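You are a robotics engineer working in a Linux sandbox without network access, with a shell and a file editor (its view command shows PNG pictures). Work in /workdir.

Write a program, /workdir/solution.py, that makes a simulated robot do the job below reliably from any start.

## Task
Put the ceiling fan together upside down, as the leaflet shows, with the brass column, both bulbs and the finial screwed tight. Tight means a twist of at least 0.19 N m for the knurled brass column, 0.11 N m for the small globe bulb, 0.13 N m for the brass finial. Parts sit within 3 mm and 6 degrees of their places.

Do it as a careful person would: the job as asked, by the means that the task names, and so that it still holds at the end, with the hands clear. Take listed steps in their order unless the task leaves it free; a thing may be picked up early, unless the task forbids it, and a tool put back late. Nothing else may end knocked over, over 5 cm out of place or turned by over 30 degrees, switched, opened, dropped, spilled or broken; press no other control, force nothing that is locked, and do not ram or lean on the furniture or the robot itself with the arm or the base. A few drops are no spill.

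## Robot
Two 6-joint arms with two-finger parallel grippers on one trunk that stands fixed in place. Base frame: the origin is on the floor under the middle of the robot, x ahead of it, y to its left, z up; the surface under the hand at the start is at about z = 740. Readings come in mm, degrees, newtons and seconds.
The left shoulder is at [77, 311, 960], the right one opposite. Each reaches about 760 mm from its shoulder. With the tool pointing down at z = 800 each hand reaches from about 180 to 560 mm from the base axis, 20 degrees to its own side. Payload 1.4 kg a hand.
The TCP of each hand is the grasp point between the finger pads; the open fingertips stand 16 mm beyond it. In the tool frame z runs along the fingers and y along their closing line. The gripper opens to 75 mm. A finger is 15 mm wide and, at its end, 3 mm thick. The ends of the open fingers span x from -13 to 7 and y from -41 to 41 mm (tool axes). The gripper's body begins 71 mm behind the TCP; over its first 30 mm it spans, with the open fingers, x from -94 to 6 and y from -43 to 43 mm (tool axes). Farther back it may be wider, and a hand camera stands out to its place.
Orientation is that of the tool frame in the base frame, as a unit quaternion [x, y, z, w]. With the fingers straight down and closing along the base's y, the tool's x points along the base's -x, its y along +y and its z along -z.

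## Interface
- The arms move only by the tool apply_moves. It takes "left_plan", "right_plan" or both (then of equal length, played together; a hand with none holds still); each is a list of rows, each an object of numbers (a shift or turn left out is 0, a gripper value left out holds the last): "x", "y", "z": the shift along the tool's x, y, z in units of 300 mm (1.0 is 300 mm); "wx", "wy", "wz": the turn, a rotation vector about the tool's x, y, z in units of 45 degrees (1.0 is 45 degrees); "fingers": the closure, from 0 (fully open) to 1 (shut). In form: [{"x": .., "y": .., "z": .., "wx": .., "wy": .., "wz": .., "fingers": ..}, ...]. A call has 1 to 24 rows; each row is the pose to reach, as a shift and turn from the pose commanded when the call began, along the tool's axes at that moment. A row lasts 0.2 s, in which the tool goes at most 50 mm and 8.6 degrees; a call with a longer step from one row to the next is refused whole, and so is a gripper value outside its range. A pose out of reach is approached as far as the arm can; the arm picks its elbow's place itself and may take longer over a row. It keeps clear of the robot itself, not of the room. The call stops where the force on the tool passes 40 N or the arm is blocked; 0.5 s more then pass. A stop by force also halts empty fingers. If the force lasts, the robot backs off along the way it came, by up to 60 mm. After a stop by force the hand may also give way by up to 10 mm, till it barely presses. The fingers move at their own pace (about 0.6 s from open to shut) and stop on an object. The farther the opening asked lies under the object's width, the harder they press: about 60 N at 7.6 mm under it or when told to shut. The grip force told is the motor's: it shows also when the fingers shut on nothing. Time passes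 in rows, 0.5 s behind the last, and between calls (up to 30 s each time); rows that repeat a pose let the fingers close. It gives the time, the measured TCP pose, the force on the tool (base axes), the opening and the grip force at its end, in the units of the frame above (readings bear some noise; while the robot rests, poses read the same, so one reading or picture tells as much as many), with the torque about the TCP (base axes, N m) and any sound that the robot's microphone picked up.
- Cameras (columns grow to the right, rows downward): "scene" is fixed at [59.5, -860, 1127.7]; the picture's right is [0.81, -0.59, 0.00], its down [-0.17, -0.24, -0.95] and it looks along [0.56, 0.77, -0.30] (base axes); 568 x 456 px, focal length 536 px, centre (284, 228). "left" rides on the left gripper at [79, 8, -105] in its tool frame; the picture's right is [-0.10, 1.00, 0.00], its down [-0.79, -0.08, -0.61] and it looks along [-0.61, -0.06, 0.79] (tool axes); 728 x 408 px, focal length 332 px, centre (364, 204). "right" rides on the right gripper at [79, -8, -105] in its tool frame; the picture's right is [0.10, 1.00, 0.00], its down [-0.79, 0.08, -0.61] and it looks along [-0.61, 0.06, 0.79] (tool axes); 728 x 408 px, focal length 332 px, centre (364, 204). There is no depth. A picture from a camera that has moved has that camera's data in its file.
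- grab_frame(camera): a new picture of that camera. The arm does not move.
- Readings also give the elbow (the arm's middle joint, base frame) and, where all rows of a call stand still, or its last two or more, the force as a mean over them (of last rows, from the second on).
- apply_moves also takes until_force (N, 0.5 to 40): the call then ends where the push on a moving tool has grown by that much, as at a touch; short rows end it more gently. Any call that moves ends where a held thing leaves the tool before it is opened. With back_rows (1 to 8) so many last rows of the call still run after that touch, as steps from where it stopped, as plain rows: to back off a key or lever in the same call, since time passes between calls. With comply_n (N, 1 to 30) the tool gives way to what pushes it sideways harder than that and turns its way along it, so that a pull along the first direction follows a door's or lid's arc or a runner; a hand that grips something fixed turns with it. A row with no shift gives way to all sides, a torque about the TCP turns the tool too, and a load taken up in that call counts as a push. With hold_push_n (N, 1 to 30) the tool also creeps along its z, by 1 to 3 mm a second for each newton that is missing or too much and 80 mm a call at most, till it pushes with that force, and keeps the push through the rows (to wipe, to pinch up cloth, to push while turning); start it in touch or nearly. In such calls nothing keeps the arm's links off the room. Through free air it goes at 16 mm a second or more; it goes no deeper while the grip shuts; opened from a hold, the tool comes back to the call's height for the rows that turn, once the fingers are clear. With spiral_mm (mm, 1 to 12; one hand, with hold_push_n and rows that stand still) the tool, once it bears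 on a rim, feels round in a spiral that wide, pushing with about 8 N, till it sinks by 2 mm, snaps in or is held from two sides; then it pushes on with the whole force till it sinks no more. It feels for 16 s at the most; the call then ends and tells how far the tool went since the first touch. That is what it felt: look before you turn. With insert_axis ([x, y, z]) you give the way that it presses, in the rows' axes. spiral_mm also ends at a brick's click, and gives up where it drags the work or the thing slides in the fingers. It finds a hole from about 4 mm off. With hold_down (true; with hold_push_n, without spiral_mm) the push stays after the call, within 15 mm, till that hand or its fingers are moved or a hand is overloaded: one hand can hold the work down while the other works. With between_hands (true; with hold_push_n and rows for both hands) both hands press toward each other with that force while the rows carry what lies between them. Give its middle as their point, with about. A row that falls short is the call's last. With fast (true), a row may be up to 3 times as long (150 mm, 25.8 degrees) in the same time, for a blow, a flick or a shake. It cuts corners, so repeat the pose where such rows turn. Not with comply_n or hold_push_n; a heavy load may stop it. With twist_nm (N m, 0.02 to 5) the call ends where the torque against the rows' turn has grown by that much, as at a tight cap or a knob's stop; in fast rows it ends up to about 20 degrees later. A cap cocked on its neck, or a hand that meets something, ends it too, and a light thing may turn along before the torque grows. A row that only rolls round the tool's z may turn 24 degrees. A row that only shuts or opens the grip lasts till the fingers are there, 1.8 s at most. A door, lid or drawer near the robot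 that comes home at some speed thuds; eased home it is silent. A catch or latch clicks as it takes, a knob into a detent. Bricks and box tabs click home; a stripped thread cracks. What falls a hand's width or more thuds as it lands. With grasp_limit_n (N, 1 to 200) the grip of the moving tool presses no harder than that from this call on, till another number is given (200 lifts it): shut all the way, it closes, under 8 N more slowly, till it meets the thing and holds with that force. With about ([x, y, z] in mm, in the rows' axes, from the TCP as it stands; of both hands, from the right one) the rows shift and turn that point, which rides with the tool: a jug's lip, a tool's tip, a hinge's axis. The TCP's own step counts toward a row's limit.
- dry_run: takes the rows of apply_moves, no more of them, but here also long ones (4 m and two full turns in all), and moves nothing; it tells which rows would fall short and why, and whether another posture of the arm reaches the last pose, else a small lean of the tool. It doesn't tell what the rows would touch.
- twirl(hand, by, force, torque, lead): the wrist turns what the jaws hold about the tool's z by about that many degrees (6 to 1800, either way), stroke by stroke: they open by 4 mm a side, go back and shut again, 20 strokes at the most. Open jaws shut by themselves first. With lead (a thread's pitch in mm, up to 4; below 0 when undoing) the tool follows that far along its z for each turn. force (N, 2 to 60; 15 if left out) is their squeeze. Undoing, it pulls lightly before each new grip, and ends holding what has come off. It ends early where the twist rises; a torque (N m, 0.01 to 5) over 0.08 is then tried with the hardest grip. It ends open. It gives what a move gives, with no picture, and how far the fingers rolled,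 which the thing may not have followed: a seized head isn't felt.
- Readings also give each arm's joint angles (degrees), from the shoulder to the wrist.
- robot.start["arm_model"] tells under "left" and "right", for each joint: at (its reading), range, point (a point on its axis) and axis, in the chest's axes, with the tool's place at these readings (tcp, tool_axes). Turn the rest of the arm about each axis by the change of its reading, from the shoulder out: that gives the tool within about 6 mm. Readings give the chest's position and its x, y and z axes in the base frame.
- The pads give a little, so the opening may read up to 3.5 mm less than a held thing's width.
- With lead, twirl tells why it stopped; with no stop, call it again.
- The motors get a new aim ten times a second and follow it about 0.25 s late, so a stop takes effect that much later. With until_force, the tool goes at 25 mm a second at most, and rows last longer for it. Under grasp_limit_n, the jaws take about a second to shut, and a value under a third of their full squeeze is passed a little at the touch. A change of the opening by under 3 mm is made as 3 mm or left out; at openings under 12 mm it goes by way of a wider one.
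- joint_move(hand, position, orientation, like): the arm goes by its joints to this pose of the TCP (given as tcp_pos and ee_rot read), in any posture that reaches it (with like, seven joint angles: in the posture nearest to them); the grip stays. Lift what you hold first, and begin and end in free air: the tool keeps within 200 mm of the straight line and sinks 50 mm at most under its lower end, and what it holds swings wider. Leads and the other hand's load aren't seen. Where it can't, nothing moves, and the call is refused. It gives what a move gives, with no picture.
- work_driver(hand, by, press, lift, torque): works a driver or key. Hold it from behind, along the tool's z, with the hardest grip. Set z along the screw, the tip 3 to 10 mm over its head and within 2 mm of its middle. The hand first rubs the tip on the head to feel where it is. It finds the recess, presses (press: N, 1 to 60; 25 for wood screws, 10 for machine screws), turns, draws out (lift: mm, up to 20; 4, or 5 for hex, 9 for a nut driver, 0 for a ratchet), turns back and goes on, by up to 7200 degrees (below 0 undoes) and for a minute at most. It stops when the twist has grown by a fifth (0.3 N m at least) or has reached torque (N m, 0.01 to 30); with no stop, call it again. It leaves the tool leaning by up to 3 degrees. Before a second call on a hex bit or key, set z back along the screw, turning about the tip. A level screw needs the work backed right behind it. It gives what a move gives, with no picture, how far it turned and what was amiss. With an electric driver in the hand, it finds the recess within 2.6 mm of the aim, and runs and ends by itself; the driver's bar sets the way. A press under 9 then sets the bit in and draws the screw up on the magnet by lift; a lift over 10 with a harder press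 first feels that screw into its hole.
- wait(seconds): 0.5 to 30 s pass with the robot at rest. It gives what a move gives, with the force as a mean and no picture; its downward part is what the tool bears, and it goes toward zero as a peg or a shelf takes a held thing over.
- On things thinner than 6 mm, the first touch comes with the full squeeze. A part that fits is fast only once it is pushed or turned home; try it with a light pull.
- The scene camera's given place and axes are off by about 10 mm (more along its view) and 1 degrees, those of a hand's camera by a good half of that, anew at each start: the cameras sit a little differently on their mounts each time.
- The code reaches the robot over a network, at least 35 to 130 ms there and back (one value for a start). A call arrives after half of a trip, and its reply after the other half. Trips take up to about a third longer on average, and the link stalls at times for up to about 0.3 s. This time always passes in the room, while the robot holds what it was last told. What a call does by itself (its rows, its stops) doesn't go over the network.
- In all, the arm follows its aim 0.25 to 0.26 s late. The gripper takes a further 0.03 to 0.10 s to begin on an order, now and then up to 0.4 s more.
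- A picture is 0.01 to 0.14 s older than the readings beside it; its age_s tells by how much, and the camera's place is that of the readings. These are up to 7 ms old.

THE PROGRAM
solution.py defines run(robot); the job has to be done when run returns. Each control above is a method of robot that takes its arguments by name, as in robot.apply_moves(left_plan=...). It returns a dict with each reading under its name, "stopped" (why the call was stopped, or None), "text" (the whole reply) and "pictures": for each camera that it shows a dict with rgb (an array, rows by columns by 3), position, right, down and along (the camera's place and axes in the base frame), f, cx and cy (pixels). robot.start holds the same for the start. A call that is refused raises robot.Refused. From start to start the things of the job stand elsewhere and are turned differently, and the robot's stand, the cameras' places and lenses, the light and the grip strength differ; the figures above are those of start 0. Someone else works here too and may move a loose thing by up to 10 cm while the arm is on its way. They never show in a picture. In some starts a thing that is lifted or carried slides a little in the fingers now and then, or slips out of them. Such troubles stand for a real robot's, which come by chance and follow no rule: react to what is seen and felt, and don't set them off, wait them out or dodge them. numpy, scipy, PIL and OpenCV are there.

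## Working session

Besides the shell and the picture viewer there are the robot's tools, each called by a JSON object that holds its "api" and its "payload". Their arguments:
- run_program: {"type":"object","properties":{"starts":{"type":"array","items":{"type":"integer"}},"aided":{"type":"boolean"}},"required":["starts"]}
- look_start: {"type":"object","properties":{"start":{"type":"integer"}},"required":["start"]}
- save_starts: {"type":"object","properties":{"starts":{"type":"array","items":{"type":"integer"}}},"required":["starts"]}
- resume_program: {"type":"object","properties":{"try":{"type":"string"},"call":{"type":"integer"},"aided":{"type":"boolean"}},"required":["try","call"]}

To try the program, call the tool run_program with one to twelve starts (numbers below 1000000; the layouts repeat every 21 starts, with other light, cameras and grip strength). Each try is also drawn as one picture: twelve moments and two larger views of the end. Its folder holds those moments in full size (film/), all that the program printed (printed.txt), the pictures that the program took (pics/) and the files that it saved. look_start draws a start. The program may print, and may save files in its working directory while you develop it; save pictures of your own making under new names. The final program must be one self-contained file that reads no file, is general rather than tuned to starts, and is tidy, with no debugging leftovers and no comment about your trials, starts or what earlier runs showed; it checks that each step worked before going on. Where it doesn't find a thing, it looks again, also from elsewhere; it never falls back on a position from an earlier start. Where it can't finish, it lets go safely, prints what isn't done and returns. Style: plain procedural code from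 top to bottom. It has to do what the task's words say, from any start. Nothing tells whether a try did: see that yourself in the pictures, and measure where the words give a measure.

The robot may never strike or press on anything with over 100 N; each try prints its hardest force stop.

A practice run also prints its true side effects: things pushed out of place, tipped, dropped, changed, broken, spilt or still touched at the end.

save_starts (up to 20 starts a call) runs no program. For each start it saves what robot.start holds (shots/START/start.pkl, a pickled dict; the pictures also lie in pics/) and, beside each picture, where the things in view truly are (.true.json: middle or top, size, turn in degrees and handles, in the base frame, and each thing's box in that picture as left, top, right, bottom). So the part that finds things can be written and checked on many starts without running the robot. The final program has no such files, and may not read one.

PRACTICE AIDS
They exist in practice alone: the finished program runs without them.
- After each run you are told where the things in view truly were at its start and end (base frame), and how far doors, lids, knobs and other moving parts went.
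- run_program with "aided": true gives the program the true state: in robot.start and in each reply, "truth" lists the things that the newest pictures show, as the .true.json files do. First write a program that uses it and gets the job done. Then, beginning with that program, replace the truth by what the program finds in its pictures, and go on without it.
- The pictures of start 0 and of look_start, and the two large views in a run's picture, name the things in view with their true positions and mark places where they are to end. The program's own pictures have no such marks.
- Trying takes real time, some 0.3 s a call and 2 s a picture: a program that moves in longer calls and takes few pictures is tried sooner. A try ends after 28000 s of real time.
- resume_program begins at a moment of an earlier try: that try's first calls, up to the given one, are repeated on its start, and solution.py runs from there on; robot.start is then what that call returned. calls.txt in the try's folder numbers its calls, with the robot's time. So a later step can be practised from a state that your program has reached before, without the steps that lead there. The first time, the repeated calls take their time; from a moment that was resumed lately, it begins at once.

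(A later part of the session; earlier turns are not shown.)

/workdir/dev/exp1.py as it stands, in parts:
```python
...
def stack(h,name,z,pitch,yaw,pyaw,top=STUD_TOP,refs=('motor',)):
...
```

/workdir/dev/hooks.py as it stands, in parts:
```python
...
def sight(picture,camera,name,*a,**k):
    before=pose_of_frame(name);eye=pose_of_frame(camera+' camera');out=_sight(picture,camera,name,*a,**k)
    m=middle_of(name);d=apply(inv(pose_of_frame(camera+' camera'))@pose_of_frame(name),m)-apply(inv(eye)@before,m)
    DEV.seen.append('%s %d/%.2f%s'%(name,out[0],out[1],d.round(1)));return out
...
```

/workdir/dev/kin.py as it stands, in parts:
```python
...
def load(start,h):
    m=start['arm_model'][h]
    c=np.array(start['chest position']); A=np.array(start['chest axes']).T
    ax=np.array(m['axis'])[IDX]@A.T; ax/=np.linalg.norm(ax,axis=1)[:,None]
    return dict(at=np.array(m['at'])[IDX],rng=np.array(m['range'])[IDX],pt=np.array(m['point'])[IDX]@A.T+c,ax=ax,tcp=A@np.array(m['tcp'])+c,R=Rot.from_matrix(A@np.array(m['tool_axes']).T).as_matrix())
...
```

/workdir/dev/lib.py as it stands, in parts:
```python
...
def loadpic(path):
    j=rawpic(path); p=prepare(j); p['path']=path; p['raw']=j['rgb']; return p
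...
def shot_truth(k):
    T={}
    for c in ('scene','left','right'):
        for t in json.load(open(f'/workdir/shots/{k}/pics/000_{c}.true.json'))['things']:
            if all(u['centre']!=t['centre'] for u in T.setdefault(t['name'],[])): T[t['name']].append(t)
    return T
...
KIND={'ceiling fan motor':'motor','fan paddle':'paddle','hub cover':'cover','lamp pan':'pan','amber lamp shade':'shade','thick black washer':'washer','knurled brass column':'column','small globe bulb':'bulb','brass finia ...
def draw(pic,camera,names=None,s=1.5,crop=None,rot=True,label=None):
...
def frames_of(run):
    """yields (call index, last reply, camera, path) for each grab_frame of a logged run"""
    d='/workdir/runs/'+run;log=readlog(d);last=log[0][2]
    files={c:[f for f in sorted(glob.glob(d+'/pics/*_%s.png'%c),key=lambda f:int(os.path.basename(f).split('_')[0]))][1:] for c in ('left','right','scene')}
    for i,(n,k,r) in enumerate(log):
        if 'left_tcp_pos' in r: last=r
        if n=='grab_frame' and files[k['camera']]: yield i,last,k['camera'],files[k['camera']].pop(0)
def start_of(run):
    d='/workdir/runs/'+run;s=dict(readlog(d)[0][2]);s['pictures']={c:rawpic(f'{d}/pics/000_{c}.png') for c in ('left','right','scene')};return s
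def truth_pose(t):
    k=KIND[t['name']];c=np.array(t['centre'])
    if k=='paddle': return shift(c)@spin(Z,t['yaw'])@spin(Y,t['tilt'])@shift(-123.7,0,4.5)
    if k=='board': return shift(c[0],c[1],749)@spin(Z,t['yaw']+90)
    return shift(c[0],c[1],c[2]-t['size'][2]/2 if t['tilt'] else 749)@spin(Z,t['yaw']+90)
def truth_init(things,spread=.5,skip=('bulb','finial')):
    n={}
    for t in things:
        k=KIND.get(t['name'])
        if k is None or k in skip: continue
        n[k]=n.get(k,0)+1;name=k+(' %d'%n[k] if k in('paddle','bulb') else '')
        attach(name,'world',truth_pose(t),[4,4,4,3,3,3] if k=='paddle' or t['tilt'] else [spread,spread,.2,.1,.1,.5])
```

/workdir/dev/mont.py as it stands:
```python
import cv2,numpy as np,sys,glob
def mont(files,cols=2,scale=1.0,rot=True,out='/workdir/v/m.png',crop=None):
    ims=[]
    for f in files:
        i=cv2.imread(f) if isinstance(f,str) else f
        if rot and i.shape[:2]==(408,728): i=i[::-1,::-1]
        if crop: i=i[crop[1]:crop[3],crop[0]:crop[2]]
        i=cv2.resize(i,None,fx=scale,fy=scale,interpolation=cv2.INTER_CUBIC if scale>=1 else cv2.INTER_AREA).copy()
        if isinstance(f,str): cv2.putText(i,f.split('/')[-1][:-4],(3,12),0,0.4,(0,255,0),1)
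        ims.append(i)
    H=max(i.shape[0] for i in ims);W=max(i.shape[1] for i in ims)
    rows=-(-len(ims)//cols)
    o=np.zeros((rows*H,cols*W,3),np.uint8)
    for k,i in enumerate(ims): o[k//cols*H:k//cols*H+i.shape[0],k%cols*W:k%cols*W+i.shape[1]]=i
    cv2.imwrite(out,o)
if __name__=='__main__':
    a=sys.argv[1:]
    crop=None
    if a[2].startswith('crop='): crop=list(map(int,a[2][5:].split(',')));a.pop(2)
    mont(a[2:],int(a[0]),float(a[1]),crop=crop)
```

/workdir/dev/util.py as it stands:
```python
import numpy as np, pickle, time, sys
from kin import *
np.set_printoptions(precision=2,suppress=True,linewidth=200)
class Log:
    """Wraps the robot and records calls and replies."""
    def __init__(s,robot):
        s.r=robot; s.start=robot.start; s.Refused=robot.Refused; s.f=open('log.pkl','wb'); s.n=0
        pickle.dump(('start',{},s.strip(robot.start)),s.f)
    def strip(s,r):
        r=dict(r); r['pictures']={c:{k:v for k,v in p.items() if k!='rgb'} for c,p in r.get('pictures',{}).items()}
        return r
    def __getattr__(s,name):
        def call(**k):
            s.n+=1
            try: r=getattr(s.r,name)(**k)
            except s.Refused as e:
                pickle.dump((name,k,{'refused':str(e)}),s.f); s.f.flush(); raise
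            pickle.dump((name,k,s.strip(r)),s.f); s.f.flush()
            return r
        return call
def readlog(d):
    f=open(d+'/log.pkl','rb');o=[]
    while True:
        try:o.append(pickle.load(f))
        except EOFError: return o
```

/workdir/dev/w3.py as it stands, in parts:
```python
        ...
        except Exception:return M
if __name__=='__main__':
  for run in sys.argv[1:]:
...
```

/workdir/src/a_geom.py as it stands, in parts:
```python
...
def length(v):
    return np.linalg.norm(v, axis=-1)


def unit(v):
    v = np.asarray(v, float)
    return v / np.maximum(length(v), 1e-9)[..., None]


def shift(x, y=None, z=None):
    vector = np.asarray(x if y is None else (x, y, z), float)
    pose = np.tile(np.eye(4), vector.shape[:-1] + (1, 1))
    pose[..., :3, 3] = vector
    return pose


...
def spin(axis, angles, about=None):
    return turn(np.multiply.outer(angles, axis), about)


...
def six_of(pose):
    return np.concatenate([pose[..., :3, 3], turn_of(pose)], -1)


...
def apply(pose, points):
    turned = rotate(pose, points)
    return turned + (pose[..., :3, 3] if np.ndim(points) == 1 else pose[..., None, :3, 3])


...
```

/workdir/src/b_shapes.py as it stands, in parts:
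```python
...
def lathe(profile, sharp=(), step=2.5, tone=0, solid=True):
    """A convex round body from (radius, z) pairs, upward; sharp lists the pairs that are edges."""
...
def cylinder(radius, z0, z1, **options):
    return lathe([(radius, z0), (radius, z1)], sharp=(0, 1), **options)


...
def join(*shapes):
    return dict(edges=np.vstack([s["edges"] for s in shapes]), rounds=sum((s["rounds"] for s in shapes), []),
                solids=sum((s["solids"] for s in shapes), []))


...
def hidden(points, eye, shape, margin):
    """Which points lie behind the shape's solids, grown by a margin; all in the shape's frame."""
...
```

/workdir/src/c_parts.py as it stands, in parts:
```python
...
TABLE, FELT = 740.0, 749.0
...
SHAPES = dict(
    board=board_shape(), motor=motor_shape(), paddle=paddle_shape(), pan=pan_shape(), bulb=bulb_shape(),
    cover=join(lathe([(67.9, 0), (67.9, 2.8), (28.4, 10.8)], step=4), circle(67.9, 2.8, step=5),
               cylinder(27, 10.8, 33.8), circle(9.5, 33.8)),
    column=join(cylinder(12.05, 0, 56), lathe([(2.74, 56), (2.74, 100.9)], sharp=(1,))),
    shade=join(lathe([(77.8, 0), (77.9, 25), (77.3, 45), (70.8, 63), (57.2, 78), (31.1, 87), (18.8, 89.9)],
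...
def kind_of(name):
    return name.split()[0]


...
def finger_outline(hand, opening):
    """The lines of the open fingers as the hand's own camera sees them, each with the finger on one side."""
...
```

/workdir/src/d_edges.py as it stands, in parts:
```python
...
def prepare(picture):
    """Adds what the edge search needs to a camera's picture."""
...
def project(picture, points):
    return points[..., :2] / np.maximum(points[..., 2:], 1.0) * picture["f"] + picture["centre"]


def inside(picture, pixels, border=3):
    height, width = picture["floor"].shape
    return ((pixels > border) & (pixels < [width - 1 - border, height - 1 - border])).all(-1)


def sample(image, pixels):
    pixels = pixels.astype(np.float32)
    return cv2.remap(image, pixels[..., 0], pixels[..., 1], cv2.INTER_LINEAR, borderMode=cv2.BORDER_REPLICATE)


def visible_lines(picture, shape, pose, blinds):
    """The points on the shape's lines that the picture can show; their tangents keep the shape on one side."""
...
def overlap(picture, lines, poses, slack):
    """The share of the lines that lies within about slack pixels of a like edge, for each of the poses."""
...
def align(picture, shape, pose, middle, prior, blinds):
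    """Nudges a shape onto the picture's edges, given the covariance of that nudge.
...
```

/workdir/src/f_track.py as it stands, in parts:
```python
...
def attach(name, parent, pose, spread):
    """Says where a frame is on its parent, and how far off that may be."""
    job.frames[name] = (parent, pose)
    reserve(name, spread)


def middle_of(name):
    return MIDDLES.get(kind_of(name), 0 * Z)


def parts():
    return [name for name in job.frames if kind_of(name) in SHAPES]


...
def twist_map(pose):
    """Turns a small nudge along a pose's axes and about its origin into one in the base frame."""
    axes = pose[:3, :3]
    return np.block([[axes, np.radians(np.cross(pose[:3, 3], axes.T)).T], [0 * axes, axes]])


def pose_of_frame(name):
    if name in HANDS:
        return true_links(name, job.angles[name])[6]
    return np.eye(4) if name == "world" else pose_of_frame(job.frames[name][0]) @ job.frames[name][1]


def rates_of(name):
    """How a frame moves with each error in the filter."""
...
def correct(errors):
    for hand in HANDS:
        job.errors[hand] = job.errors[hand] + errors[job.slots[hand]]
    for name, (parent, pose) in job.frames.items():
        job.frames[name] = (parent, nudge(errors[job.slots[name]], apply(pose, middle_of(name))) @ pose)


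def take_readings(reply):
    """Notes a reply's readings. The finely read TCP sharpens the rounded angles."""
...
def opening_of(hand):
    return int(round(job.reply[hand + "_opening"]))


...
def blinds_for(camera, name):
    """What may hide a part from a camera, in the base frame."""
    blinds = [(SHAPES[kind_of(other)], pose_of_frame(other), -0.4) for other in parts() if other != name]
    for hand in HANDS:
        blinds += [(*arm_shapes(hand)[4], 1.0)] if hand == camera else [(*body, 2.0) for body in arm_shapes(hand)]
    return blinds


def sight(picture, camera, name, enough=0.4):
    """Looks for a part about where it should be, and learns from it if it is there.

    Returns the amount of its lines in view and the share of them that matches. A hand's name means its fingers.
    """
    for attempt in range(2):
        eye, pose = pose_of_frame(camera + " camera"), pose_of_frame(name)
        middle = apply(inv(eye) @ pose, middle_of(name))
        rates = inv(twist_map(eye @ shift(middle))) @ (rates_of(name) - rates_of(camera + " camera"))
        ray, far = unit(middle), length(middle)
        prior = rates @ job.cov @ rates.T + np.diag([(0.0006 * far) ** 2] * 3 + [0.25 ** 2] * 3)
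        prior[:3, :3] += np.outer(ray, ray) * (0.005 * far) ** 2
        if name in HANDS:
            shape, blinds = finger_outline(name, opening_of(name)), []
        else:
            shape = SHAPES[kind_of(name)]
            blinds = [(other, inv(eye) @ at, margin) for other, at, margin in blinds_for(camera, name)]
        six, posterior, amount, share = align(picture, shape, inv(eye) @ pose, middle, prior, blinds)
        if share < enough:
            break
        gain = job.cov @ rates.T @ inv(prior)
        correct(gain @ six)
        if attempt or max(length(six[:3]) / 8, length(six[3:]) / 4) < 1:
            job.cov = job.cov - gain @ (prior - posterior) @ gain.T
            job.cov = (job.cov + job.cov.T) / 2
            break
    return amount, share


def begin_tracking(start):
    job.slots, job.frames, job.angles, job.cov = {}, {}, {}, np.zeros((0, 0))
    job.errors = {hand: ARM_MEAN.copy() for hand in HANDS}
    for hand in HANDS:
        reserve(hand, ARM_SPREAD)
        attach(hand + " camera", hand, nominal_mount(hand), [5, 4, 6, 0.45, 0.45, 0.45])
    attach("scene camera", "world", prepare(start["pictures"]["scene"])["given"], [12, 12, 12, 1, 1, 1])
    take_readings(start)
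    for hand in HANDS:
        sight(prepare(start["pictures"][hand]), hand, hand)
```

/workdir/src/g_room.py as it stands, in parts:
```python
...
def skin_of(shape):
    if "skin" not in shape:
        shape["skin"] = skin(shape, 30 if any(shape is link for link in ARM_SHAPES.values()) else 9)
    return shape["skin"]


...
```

```bash
cd /workdir/dev; cat > x2.py <<'EOF'
from lib import *
import copy
RUNS=['014_start%d'%k for k in (21,23,24,25,27,31,35,37,39,41)]
SPOT=dict(motor=[(0,0,130)],cover=[(-45,0,8),(45,0,8),(0,45,8),(0,-45,8)],pan=[(-50,0,3),(50,0,3)],shade=[(0,0,50)],column=[(0,0,28)],washer=[(-10,0,8),(10,0,8),(0,10,8),(0,-10,8)],paddle=[(190,0,0)],bulb=[(0,0,0)],finial=[(0,0,0)])
rows=[];store={}
for run in RUNS:
    s=start_of(run);begin_tracking(s);T=shot_truth(int(run[9:])%21);things=[t for v in T.values() for t in v]
    truth_init(things,.5)
    if 'board' not in job.frames: attach('board','world',pose_of_frame('motor')@shift(20,0,0),[3,3,.2,.1,.1,1])
    fr=[(0,s,'scene','/workdir/runs/%s/pics/000_scene.png'%run)]+list(frames_of(run))
    for i,r,c,p in fr:
        take_readings(r);pic=loadpic(p)
        out={n:sight(pic,c,n) for n in ['motor','board']+[n for n in parts() if n not in('motor','board')]}
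        eye=pose_of_frame(c+' camera');bl=blinds_for(c,'board')
        def free(P,skip=None):
            P=np.array(P,float);ok=inside(pic,project(pic,apply(inv(eye),P)))&(apply(inv(eye),P)[:,2]>20)
            for sh,at,m in (bl if skip is None else blinds_for(c,skip)): ok&=~hidden(apply(inv(at),P),apply(inv(at),eye[:3,3]),sh,m)
            return P[ok]
        col=lambda P:sample(pic['rgb'],project(pic,apply(inv(eye),P))[None])[0]
        g=np.stack(np.meshgrid(np.arange(-230,231,20),np.arange(-500,501,20),[0]),-1).reshape(-1,3)
        felt=np.median(col(free(apply(pose_of_frame('board'),g))),0)
        rows.append(('felt',run,c,felt,felt))
        for n in parts():
            if n=='board': continue
            P=free(apply(pose_of_frame(n),SPOT[kind_of(n)]),n)
            if len(P): rows.append((kind_of(n),run,c,np.median(col(P),0),felt))
        for t in things:
            if KIND.get(t['name']) in('bulb','finial'):
                P=free([t['centre']])
                if len(P): rows.append((KIND[t['name']],run,c,np.median(col(P+np.random.normal(size=(30,3))*3),0),felt))
pickle.dump(rows,open('x2.pkl','wb'))
for k in ['felt']+list(SPOT):
    R=[r for r in rows if r[0]==k];C=np.log(np.array([r[3] for r in R])+4)-(np.log(np.array([r[4] for r in R])+4) if k!='felt' else 0)
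    F=np.c_[C[:,:2].mean(1),C[:,0]-C[:,1],C[:,1]-C[:,2]]
    print('%-7s'%k,len(R),*[np.percentile(F[:,i],[0,5,50,95,100]) for i in range(3)])
EOF
time python x2.py
```

```text
felt    90 [4.99 5.06 5.21 5.37 5.49] [0.1  0.1  0.12 0.18 0.18] [0.18 0.19 0.21 0.25 0.26]
motor   67 [-1.81 -1.74 -1.33 -1.01 -0.98] [-0.05 -0.04  0.02  0.06  0.07] [-0.17 -0.15 -0.04  0.02  0.05]
cover   70 [-0.56 -0.51  0.1   0.36  0.42] [-0.15 -0.14 -0.08 -0.02  0.01] [-0.23 -0.22 -0.14 -0.06 -0.04]
pan     66 [0.06 0.17 0.28 0.4  0.41] [-0.18 -0.15 -0.12 -0.11 -0.09] [-0.24 -0.22 -0.2  -0.18 -0.13]
shade   60 [-0.14 -0.02  0.1   0.18  0.22] [-0.01  0.06  0.17  0.22  0.24] [0.29 0.31 0.36 0.44 0.48]
column  46 [-0.72 -0.67 -0.57 -0.46 -0.43] [0.21 0.26 0.28 0.3  0.32] [0.78 0.92 1.21 1.5  1.71]
washer  38 [-1.46 -1.43 -0.93 -0.56 -0.51] [-0.15 -0.12 -0.11 -0.08 -0.03] [-0.22 -0.22 -0.2  -0.14 -0.08]
paddle  159 [-1.46 -1.03 -0.49 -0.1   0.09] [-0.04  0.02  0.16  0.31  0.36] [-0.2  -0.19 -0.14 -0.06  0.04]
bulb    99 [-0.68 -0.23  0.07  0.32  0.4 ] [-0.15 -0.12 -0.05 -0.01  0.01] [-0.21 -0.19 -0.09 -0.02 -0.01]
finial  36 [-0.9  -0.85 -0.59  0.16  0.27] [-0.08 -0.03  0.22  0.26  0.28] [-0.15  0.34  1.06  1.29  1.52]
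real	0m34.598s
user	0m34.687s
sys	0m0.368s
```

```bash
cd /workdir; python - <<'EOF'
import re
p='src/f_track.py';s=open(p).read()
a=s.index('def sight(picture');b=s.index('def begin_tracking')
s=s[:a]+'''def lines_in_view(picture, camera, name):
    """A part's shape, its pose and its blinds, in the camera's frame. A hand's name means its fingers."""
    back = inv(pose_of_frame(camera + " camera"))
    if name in HANDS:
        return finger_outline(name, opening_of(name)), back @ pose_of_frame(name), []
    blinds = [(shape, back @ pose, margin) for shape, pose, margin in blinds_for(camera, name)]
    return SHAPES[kind_of(name)], back @ pose_of_frame(name), blinds


def fit(picture, camera, name):
    """Fits a part to the picture within what is known of its place, and learns nothing yet."""
    shape, pose, blinds = lines_in_view(picture, camera, name)
    middle = apply(pose, middle_of(name))
    rates = inv(twist_map(pose_of_frame(camera + " camera") @ shift(middle)))
    rates = rates @ (rates_of(name) - rates_of(camera + " camera"))
    ray, far = unit(middle), length(middle)
    prior = rates @ job.cov @ rates.T + np.diag([(0.0006 * far) ** 2] * 3 + [0.25 ** 2] * 3)
    prior[:3, :3] += np.outer(ray, ray) * (0.005 * far) ** 2
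    six, posterior, amount, share = align(picture, shape, pose, middle, prior, blinds)
    return SimpleNamespace(six=six, gain=job.cov @ rates.T @ inv(prior), narrowed=prior - posterior, amount=amount,
                           share=share, evidence=amount * (share - 0.3) - six @ inv(prior) @ six / 8)


def sight(picture, camera, name, enough=0.4):
    """Looks for a part about where it should be, and learns from it if it is there."""
    for attempt in range(2):
        seen = fit(picture, camera, name)
        if seen.share < enough:
            break
        correct(seen.gain @ seen.six)
        if attempt or max(length(seen.six[:3]) / 8, length(seen.six[3:]) / 4) < 1:
            job.cov = job.cov - seen.gain @ seen.narrowed @ seen.gain.T
            job.cov = (job.cov + job.cov.T) / 2
            break
    return seen


def try_places(picture, camera, name, places):
    """Attaches a part at that (parent, pose, spread) which fits the picture best, and returns the fit."""
    fits = []
    for place in places:
        attach(name, *place)
        fits.append(fit(picture, camera, name))
    best = int(np.argmax([seen.evidence for seen in fits]))
    attach(name, *places[best])
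    return fits[best]


'''+s[b:]
s=s.replace("def lines_in_view(picture, camera, name):","def view_of(camera, name):").replace("lines_in_view(picture, camera, name)","view_of(camera, name)")
open(p,'w').write(s)
p='src/c_parts.py';s=open(p).read()
s=s.replace("column=join(cylinder(12.05, 0, 56), lathe([(2.74, 56), (2.74, 100.9)], sharp=(1,))),",
"column=join(lathe([(12.05, 0), (12.05, 54.3), (10.5, 56)], sharp=(0, 2)), lathe([(2.74, 56), (2.74, 99.5), (1.5, 100.9)])),")
open(p,'w').write(s)
EOF
cat > src/i_find.py <<'EOF'


# ---------------------------------------------------------------- finding the parts
# For each kind: a point inside it, the tint that it shows there (brightness, red over green and green over blue,
# as logarithms against the felt), and the ways in which it can rest, each with the headings to try.

TINTS = dict(motor=(130 * Z, (-1.3, 0.02, -0.05)), pan=(3 * Z + 28 * X, (0.28, -0.12, -0.2)),
             cover=(10 * Z - 42 * X, (0.1, -0.08, -0.14)), shade=(50 * Z, (0.1, 0.17, 0.36)),
             column=(28 * Z, (-0.55, 0.28, 1.1)), paddle=(170 * X, (-0.5, 0.14, -0.14)),
             washer=(6 * Z - 10 * X, (-0.95, -0.11, -0.2)), bulb=(38.6 * Z, (0.1, -0.06, -0.12)),
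             finial=(9 * Z, (-0.55, 0.24, 0.95)))
RESTS = dict(motor=[(np.eye(4), range(0, 90, 15))], pan=[(np.eye(4), range(0, 180, 20))],
             cover=[(np.eye(4), [0])], shade=[(np.eye(4), [0])], washer=[(np.eye(4), [0])],
             column=[(np.eye(4), [0]), (shift(12.05 * Z) @ spin(Y, 90) @ shift(-28 * Z), range(0, 360, 15))],
             bulb=[(shift(16 * Z) @ spin(Y, 74) @ shift(-38.6 * Z), range(0, 360, 20))],
             finial=[(shift(11.8 * Z) @ spin(Y, 90) @ shift(-9 * Z), range(0, 360, 20))],
             paddle=[(shift(5 * Z) @ spin(Y, 4) @ spin(X, -11) @ shift(-170 * X), range(0, 360, 5))])
STANDS = [shift(-200.3, y, 24.4) @ spin(Y, 3) for y in (-450, -325, 325, 450)]
NAMES = ["motor", "shade", "pan", "cover", "column", "paddle 1", "paddle 2", "paddle 3", "paddle 4",
         "bulb 1", "bulb 2", "washer", "finial"]


def grid(half_x, half_y, step):
    x, y = np.meshgrid(np.arange(-half_x, half_x + 1, step), np.arange(-half_y, half_y + 1, step))
    return np.c_[x.ravel(), y.ravel(), np.zeros(x.size)]


def tints_at(picture, points, blinds):
    """The tints at these points in the camera's frame, and which of the points are in plain view."""
    pixels = project(picture, points)
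    shown = inside(picture, pixels) & (points[:, 2] > 25)
    for shape, pose, margin in blinds:
        shown[shown] = ~hidden(apply(inv(pose), points[shown]), inv(pose)[:3, 3], shape, margin)
    columns, rows = np.round(pixels * shown[:, None]).astype(int).T
    return np.log(picture["rgb"][rows, columns] + 4) @ [[0.5, 1, 0], [0.5, -1, 1], [0, 0, -1]], shown


def resting_spread(name, pose):
    """A pose on the felt is known in height and tilt; over the board's edge or beside it, it is not."""
    on_board = np.abs(apply(inv(pose_of_frame("board")) @ pose, skin_of(SHAPES[kind_of(name)]))[:, :2])
    lying = pose[2, 2] < 0.999
    if (on_board < [243, 518]).all() and kind_of(name) != "paddle":
        return "world", pose, [6, 6, 0.4, 1.2 * lying + 0.2, 1.2 * lying + 0.2, 10]
    if kind_of(name) == "paddle":
        return "world", pose, [6, 6, 5, 6, 6, 4]
    return "world", shift(-4 * Z) @ pose, [6, 6, 4, 14, 14, 10]


def likely_places(picture, camera, name):
    """Resting poses at which the picture shows the tint and the lines of a part, the best first."""
    back, board = inv(pose_of_frame(camera + " camera")), pose_of_frame("board")
    blinds = [(shape, back @ pose, margin + 3) for shape, pose, margin in blinds_for(camera, name)]
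    tints, shown = tints_at(picture, apply(back @ board, grid(230, 500, 20)), blinds)
    if shown.sum() < 10:
        return []
    felt, (spot, tint), found = np.median(tints[shown], 0), TINTS[kind_of(name)], []
    for rest, headings in RESTS[kind_of(name)]:
        points = apply(board, grid(340, 640, 4)) + Z * apply(rest, spot)[2]
        tints, shown = tints_at(picture, apply(back, points), blinds)
        unlike = length((tints - felt - tint) * [0.2, 1, 1]) / length((tints - felt) * [0.2, 1, 1]).clip(0.01)
        points = points[shown & (unlike < 1.2)]
        tiles = np.unique(points // 90, axis=0, return_inverse=True)[1].ravel()
        for tile in np.flatnonzero(np.bincount(tiles) > 2):
            for turned in spin(Z, list(headings)) @ rest:
                poses = shift(points[tiles == tile] - apply(turned, spot)) @ turned
                lines = visible_lines(picture, SHAPES[kind_of(name)], back @ poses[len(poses) // 2], blinds[-6:])
                if lines["weights"].sum() > 8:
                    some = {key: values[::1 + len(values) // 50] for key, values in lines.items()}
                    scores = (overlap(picture, some, back @ poses, 2.5) - 0.3) * np.sqrt(lines["weights"].sum())
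                    found.append((scores.max(), poses[scores.argmax()]))
    return [pose for _, pose in sorted(found, key=lambda pair: -pair[0])[:10]]


def hunt(picture, camera, name):
    """Searches the whole picture for a part whose place is not known."""
    places = [resting_spread(name, pose) for pose in likely_places(picture, camera, name)]
    if places:
        seen = try_places(picture, camera, name, places)
        if seen.share > 0.5 and seen.amount > 20:
            return sight(picture, camera, name)
        del job.frames[name]
        return seen
EOF
cd dev; cat > x3.py <<'EOF'
from lib import *
# board from the scene camera
for k in range(40):
    s=pickle.load(open(f'/workdir/shots/{k}/start.pkl','rb'));begin_tracking(s);T=shot_truth(k);pic=prepare(s['pictures']['scene']);t0=time.time()
    r=try_places(pic,'scene','board',[('world',shift(p+[560,-25,FELT]),[25,25,.2,.1,.1,2]) for p in grid(50,50,50)]);r=sight(pic,'scene','board')
    b=truth_pose(T['tan felt board'][0]) if 'tan felt board' in T else None
    o='%2d board %d %.2f %s'%(k,r.amount,r.share,None if b is None else six_of(inv(b)@pose_of_frame('board'))[[0,1,5]].round(1))+' %.1fs'%(time.time()-t0);t0=time.time()
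    r=hunt(pic,'scene','motor');m=truth_pose(T['ceiling fan motor'][0])
    print(o,'motor %d %.2f'%(r.amount,r.share),six_of(inv(m)@pose_of_frame('motor'))[[0,1,5]].round(1) if 'motor' in job.frames else None,'%.1fs'%(time.time()-t0))
EOF
python x3.py
```

```text
 0 board 487 0.52 [-15.4  -8.8   0.3] 1.2s motor 230 0.52 [-12.6   0.8   0.7] 3.8s
 1 board 467 0.50 [-10.5  10.6   0.2] 1.2s motor 225 0.45 None 3.5s
 2 board 477 0.48 [-28.9 -10.1   0.9] 1.1s motor 207 0.46 None 3.4s
 3 board 390 0.58 None 1.0s motor 102 0.19 None 2.9s
 4 board 399 0.50 None 1.1s motor 220 0.49 None 3.3s
 5 board 446 0.52 [16.7  7.8 -0.6] 1.2s motor 226 0.47 None 3.6s
 6 board 432 0.45 [17.4 -4.6 -0.6] 1.2s motor 229 0.50 [24.2 -1.3 -1.2] 3.4s
 7 board 457 0.48 [10.3  6.6 -0.6] 1.2s motor 227 0.49 None 3.4s
 8 board 438 0.55 [ 38.9 -11.3  -1.2] 0.9s motor 189 0.46 None 3.1s
 9 board 399 0.52 [14.7  0.2 -0.5] 1.0s motor 231 0.55 [14.6  3.5 -0.7] 3.1s
10 board 345 0.60 [-13.6   6.7   0.4] 1.0s motor 138 0.36 None 2.0s
11 board 396 0.56 [-16.1  13.7   1.2] 1.3s motor 235 0.53 [-16.2  13.4   1.1] 4.6s
12 board 467 0.55 [-9.3  8.   0.4] 1.0s motor 234 0.55 [-9.3  7.5  0.7] 3.7s
13 board 408 0.51 [10.3 -0.5 -0.6] 1.2s motor 197 0.55 [ 3.4 -2.7 -0. ] 2.6s
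14 board 379 0.53 None 1.1s motor 239 0.53 [-11.    5.2   0.2] 3.8s
15 board 362 0.57 None 1.2s motor 72 0.24 None 2.5s
16 board 418 0.59 [ 5.6  7.2 -0.3] 1.1s motor 203 0.53 [ 11.7 -11.8  90.5] 3.5s
17 board 378 0.34 [-25. -25.   0.] 1.0s motor 78 0.42 None 3.3s
18 board 496 0.57 [ 23.7 -14.1  -1. ] 1.2s motor 222 0.58 [ 23.6 -13.9  -0.7] 3.6s
19 board 438 0.53 None 1.1s motor 171 0.47 None 2.1s
20 board 459 0.52 [16.1 19.  -0. ] 1.0s motor 214 0.52 [13.2  9.  90.3] 3.2s
21 board 400 0.51 [19.7  9.1 -0.2] 0.9s motor 172 0.52 [15.7  9.1 -0.1] 3.1s
22 board 335 0.61 None 1.0s motor 150 0.40 None 3.0s
23 board 494 0.51 [-0.7  1.2 -0.3] 1.1s motor 230 0.51 [-0.7  1.4  0.1] 3.3s
24 board 368 0.55 None 1.0s motor 74 0.17 None 3.1s
25 board 373 0.53 None 0.8s motor 231 0.49 None 2.7s
26 board 382 0.57 [ 9.3  5.8 -0.8] 0.9s motor 236 0.53 [ 9.3  5.8 -0.7] 3.0s
27 board 384 0.55 [ 8.5 15.5 -0.4] 1.1s motor 242 0.51 [ 8.5 12.5 -0.4] 3.1s
28 board 374 0.50 [11.6 -1.3 -0.4] 0.9s motor 237 0.50 [11.6  2.1 -0.4] 3.1s
29 board 459 0.47 [-10.3 -24.4  -0.6] 0.8s motor 229 0.47 None 2.3s
30 board 389 0.54 None 0.9s motor 181 0.54 [-11.  -37.3  -1.4] 2.9s
31 board 338 0.60 None 0.9s motor 151 0.40 None 1.9s
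32 board 401 0.53 [-14.8   9.9  -0.2] 1.0s motor 176 0.56 [-21.8   7.3   0.2] 3.5s
33 board 371 0.51 [38.  -7.2 -1.5] 0.9s motor 235 0.53 [38.  -7.1 -1.6] 3.3s
34 board 357 0.54 [-13.1  15.9   0.5] 1.0s motor 161 0.36 None 2.3s
35 board 264 0.61 None 0.7s motor 119 0.31 None 1.9s
36 board 322 0.56 [-10.5  20.6   0.5] 0.7s motor 188 0.24 None 2.2s
37 board 431 0.51 [ 6.7 34.6  0.4] 0.8s motor 226 0.52 [-34.7   6.7  90.9] 2.1s
38 board 427 0.55 [ 10.7 -11.6  -0.4] 0.7s motor 204 0.45 None 2.0s
39 board 386 0.58 None 1.0s motor 228 0.52 [24.4 -6.4 -0.5] 2.9s
```

```bash
cd /workdir; python - <<'EOF'
p='src/i_find.py';s=open(p).read()
a=s.index('def resting_spread')
s=s[:a]+'''def resting_place(name, pose):
    """A part's place on the board. On the felt its height and tilt are known; over the edge or beside it, less so."""
    extent = np.abs(apply(pose, skin_of(SHAPES[kind_of(name)]))).max(0)
    if name == "motor":
        return "board", pose, [30, 30, 0.2, 0.1, 0.1, 8]
    if kind_of(name) == "paddle":
        return "board", pose, [6, 6, 5, 6, 6, 4]
    if extent[0] > 241 or extent[1] > 516:
        return "board", shift(-4 * Z) @ pose, [6, 6, 4, 14, 14, 10]
    tilt = 0.2 if pose[2, 2] > 0.999 else 1.5
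    return "board", pose, [6, 6, 0.3, tilt, tilt, 10]


def likely_poses(picture, camera, name):
    """Resting poses on the board at which the picture shows the tint and the lines of a part, the best first."""
    back = inv(pose_of_frame(camera + " camera"))
    board = back @ pose_of_frame("board")
    blinds = [(shape, back @ pose, margin + 3) for shape, pose, margin in blinds_for(camera, name)]
    tints, shown = tints_at(picture, apply(board, grid(230, 500, 20)), blinds)
    if shown.sum() < 10:
        return []
    felt, (spot, tint), found = np.median(tints[shown], 0), TINTS[kind_of(name)], []
    for rest, headings in RESTS[kind_of(name)]:
        points = grid(340, 640, 4) + Z * apply(rest, spot)[2]
        tints, shown = tints_at(picture, apply(board, points), blinds)
        unlike = length((tints - felt - tint) * [0.2, 1, 1]) / length((tints - felt) * [0.2, 1, 1]).clip(0.01)
        points = points[shown & (unlike < 1.2) & (length(apply(board, points)) < 650)]
        tiles = np.unique(points // 90, axis=0, return_inverse=True)[1].ravel()
        for tile in np.flatnonzero(np.bincount(tiles) > 2):
            for turned in spin(Z, list(headings)) @ rest:
                poses = shift(points[tiles == tile] - apply(turned, spot)) @ turned
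                lines = visible_lines(picture, SHAPES[kind_of(name)], board @ poses[len(poses) // 2], [])
                if lines["weights"].sum() > 8:
                    some = {key: values[::1 + len(values) // 50] for key, values in lines.items()}
                    scores = (overlap(picture, some, board @ poses, 2.5) - 0.3) * np.sqrt(lines["weights"].sum())
                    found.append((scores.max(), poses[scores.argmax()]))
    return [pose for _, pose in sorted(found, key=lambda pair: -pair[0])[:10]]


def hunt(picture, camera, name):
    """Searches a picture for a part whose place is not known."""
    if kind_of(name) == "paddle":
        places = [("board", STANDS[int(name[-1]) - 1], [1.5, 1.5, 1, 2, 1.5, 2])]
    else:
        places = [resting_place(name, pose) for pose in likely_poses(picture, camera, name)]
    if places:
        seen = try_places(picture, camera, name, places)
        if seen.share > 0.45 and seen.amount > 20:
            return sight(picture, camera, name)
        del job.frames[name]
        return seen
'''
open(p,'w').write(s)
EOF
cd dev; cat > x4.py <<'EOF'
from lib import *
RUNS=['014_start%d'%k for k in eval(sys.argv[1])]
def truth_of(run):
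    T=shot_truth(int(run[9:])%21);return [t for v in T.values() for t in v]
def err(name,things):
    k=kind_of(name);c={'paddle':(123.7,0,-4.5),'bulb':(0,0,27.3),'finial':(0,0,14.5),'washer':(0,0,4.4)}.get(k,(0,0,0));p=apply(pose_of_frame(name),c)
    ts=[t for t in things if KIND.get(t['name'])==k]
    if not ts: return None
    t=min(ts,key=lambda t:length(np.array(t['centre'])[:2]-p[:2]));return (p-t['centre'])[:2].round().astype(int)
if __name__=='__main__':
  for run in RUNS:
    s=start_of(run);begin_tracking(s);things=truth_of(run);attach('board','world',shift(560,-25,FELT),[45,45,.2,.1,.1,2]);print('==',run)
    for i,r,c,p in frames_of(run):
        take_readings(r);pic=loadpic(p);t0=time.time();o=[]
        for n in ['motor','board']+NAMES[1:]:
            new=n not in job.frames
            r=hunt(pic,c,n) if new else sight(pic,c,n)
            if r and r.amount>10 and (new or r.share<.45 or n in('motor','board')): o.append('%s%s %d/%.2f%s'%('+' if new and n in job.frames else '?' if new else '',n.replace(' ',''),r.amount,r.share,err(n,things) if n in job.frames and new else ''))
        print(c[0],'%.0fs'%(time.time()-t0),', '.join(o))
    print('  end',{n:(tuple(err(n,things)) if n in job.frames and err(n,things) is not None else None) for n in NAMES if n not in job.frames or length(err(n,things))>8})
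EOF
export OMP_NUM_THREADS=1 OPENBLAS_NUM_THREADS=1; (python x4.py 21,23 > /tmp/a.txt 2>&1 &  python x4.py 24,25 > /tmp/b.txt 2>&1; wait); cat /tmp/a.txt /tmp/b.txt
```

```text
== 014_start21
l 7s +motor 355/0.59[ 7 14], board 219/0.50, ?shade 62/0.20, +pan 217/0.73[-2 12], +cover 101/0.79[ 1 10], +column 65/0.72[4 7], +paddle1 83/0.61[11  8], +paddle2 108/0.62[9 8], +paddle3 182/0.72[ 0 11], ?paddle4 99/0.04, +bulb1 20/0.60[ 6 11], ?bulb2 10/0.64, ?washer 19/0.29, +finial 31/0.60[6 7]
l 2s motor 455/0.64, board 197/0.65, ?shade 46/0.24, ?bulb2 15/0.42
l 2s motor 22/0.72, board 76/0.60, ?shade 45/0.17, ?paddle4 88/0.01, ?washer 10/0.51
l 3s motor 272/0.62, board 289/0.61, ?shade 44/0.15, ?paddle4 120/0.05, +bulb2 30/0.53[-149  359], ?washer 46/0.38
r 1s motor 355/0.61, board 276/0.54, +shade 75/0.86[ 3 12], ?paddle4 121/0.16, ?washer 26/0.41
r 0s motor 439/0.67, board 102/0.55, ?washer 21/0.15
r 0s motor 26/0.65, board 160/0.74, ?washer 36/0.29
r 1s motor 226/0.64, board 257/0.62, ?washer 43/0.30
  end {'motor': (np.int64(-4), np.int64(11)), 'shade': (np.int64(3), np.int64(14)), 'pan': (np.int64(-10), np.int64(14)), 'cover': (np.int64(-7), np.int64(11)), 'column': (np.int64(-4), np.int64(8)), 'paddle 1': (np.int64(3), np.int64(10)), 'paddle 2': (np.int64(1), np.int64(10)), 'paddle 3': (np.int64(-9), np.int64(10)), 'paddle 4': None, 'bulb 1': (np.int64(-1), np.int64(10)), 'bulb 2': (np.int64(-149), np.int64(350)), 'washer': None}
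== 014_start23
l 7s +motor 208/0.62[-31 -26], board 282/0.49, ?shade 54/0.24, +pan 163/0.75[ -6 -25], +cover 110/0.77[-16 -19], +column 63/0.69[-20 -14], +paddle1 103/0.57[-38 -16], +paddle2 130/0.56[-34 -16], +paddle3 175/0.64[-10 -15], +paddle4 226/0.60[ -5 -13], +bulb1 29/0.51[-174   54], ?bulb2 17/0.47, +finial 12/0.45[-171  153]
l 2s motor 470/0.62, board 119/0.58, ?shade 44/0.27, ?bulb2 22/0.42, ?washer 18/0.35
l 2s board 61/0.65, ?shade 62/0.25, ?bulb2 20/0.44, ?washer 10/0.52
l 2s motor 365/0.61, board 226/0.56, ?shade 51/0.22, ?bulb2 14/0.28, finial 24/0.25
r 2s motor 383/0.60, board 297/0.57, ?shade 63/0.15, +bulb2 22/0.58[-5 -8], ?washer 10/0.81
r 1s motor 383/0.64, board 101/0.44, +shade 108/0.83[-9 -9], ?washer 21/0.20
r 0s motor 47/0.65, board 147/0.76, ?washer 14/0.07
r 1s motor 321/0.64, board 246/0.60, bulb1 35/0.28, bulb2 12/0.36, +washer 27/0.74[-4 -4]
  end {'shade': (np.int64(-7), np.int64(-7)), 'paddle 1': (np.int64(-7), np.int64(-5)), 'bulb 1': (np.int64(-151), np.int64(51)), 'finial': (np.int64(-153), np.int64(160))}
== 014_start24
l 9s +motor 252/0.55[-7 -2], board 252/0.50, ?shade 45/0.13, +pan 203/0.68[-7  1], +cover 105/0.77[-7  2], +column 64/0.65[-7  0], +paddle1 101/0.50[-9  1], +paddle2 107/0.53[-9  1], +paddle3 181/0.67[-6  3], +paddle4 155/0.71[-5  5], +bulb1 28/0.57[-94 250], +bulb2 22/0.55[-10   5], ?washer 10/0.50, ?finial 11/0.66
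l 1s motor 466/0.57, board 104/0.57, ?shade 18/0.01, ?washer 11/0.36
l 1s board 65/0.66, ?shade 44/0.21, ?washer 10/0.47
l 1s motor 395/0.57, board 195/0.55, ?shade 34/0.26, +washer 27/0.51[-90 109], +finial 29/0.52[-131  268]
r 1s motor 388/0.56, board 280/0.53, +shade 97/0.81[-8  3], bulb1 30/0.38, washer 47/0.03
r 0s motor 415/0.60, board 126/0.63
r 0s motor 73/0.70, board 183/0.74
r 0s motor 327/0.57, board 239/0.58, bulb1 31/0.27
  end {'motor': (np.int64(-9), np.int64(3)), 'shade': (np.int64(-7), np.int64(5)), 'pan': (np.int64(-11), np.int64(4)), 'cover': (np.int64(-10), np.int64(4)), 'column': (np.int64(-9), np.int64(2)), 'paddle 2': (np.int64(-8), np.int64(2)), 'paddle 3': (np.int64(-10), np.int64(4)), 'paddle 4': (np.int64(-11), np.int64(4)), 'bulb 1': (np.int64(-93), np.int64(247)), 'bulb 2': (np.int64(-8), np.int64(3)), 'washer': (np.int64(-90), np.int64(111)), 'finial': (np.int64(-131), np.int64(270))}
== 014_start25
l 7s +motor 313/0.61[14 22], board 276/0.44, ?shade 66/0.19, +pan 220/0.73[-5 20], +cover 98/0.84[ 2 14], +column 64/0.70[8 7], +paddle1 112/0.52[26 12], +paddle2 101/0.55[22 11], +paddle3 171/0.64[-2 13], ?paddle4 122/0.06, +bulb1 26/0.53[-19 276], ?bulb2 22/0.41, +finial 29/0.52[18  7]
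l 2s motor 471/0.62, board 106/0.51, ?shade 57/0.28, ?bulb2 16/0.27, ?washer 11/0.39
l 2s board 71/0.50, ?shade 90/0.22, ?paddle4 92/0.09, ?bulb2 13/0.39, ?washer 13/0.38
l 2s motor 292/0.62, board 264/0.59, ?shade 53/0.18, ?paddle4 164/0.08, bulb1 26/0.04, ?bulb2 30/0.31, +washer 27/0.44[-148    6]
r 1s motor 393/0.46, board 344/0.47, +shade 45/0.84[1 4], ?paddle4 162/0.13, bulb1 24/0.03, +bulb2 31/0.65[0 3], washer 51/0.01
r 0s motor 428/0.54, board 100/0.45
r 0s motor 93/0.60, board 196/0.62
r 0s motor 260/0.53, board 270/0.48, paddle3 22/0.43, bulb1 15/0.00, finial 20/0.44
  end {'paddle 4': None, 'bulb 1': (np.int64(-25), np.int64(270)), 'washer': (np.int64(-151), np.int64(3))}
```

```bash
cd /workdir/dev; cat > x5.py <<'EOF'
from x4 import *
ims=[]
_tp=try_places
def crop_at(pic,c,n,label,R=45,s=2.4):
    p=project(pic,apply(inv(pose_of_frame(c+' camera'))@pose_of_frame(n),middle_of(n)));H,W=pic['floor'].shape;x,y=W-1-p[0],H-1-p[1]
    x=int(np.clip(x,R,W-R));y=int(np.clip(y,R,H-R));return draw(pic,c,[n],s=s,crop=(x-R,y-R,x+R,y+R),label=label)
import lib
def tp(pic,c,n,places):
    r=_tp(pic,c,n,places)
    if kind_of(n) in('bulb','washer','finial') and r.share>.36 and r.amount>15: ims.append(crop_at(pic,c,n,'%s %d/%.2f e%d'%(n,r.amount,r.share,length(err(n,things)))))
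    return r
lib.try_places=tp
for run in RUNS:
    s=start_of(run);begin_tracking(s);things=truth_of(run);attach('board','world',shift(560,-25,FELT),[45,45,.2,.1,.1,2])
    for i,r,c,p in frames_of(run):
        take_readings(r);pic=loadpic(p)
        for n in ['motor','board']+NAMES[1:]:
            r=hunt(pic,c,n) if n not in job.frames else sight(pic,c,n)
        for n in ('bulb 1','bulb 2','washer','finial'): job.frames.pop(n,None)
mont(ims[:54],9,1,rot=False)
EOF
export OMP_NUM_THREADS=1; python x5.py 21,23,24
```

```text
(no output)
```

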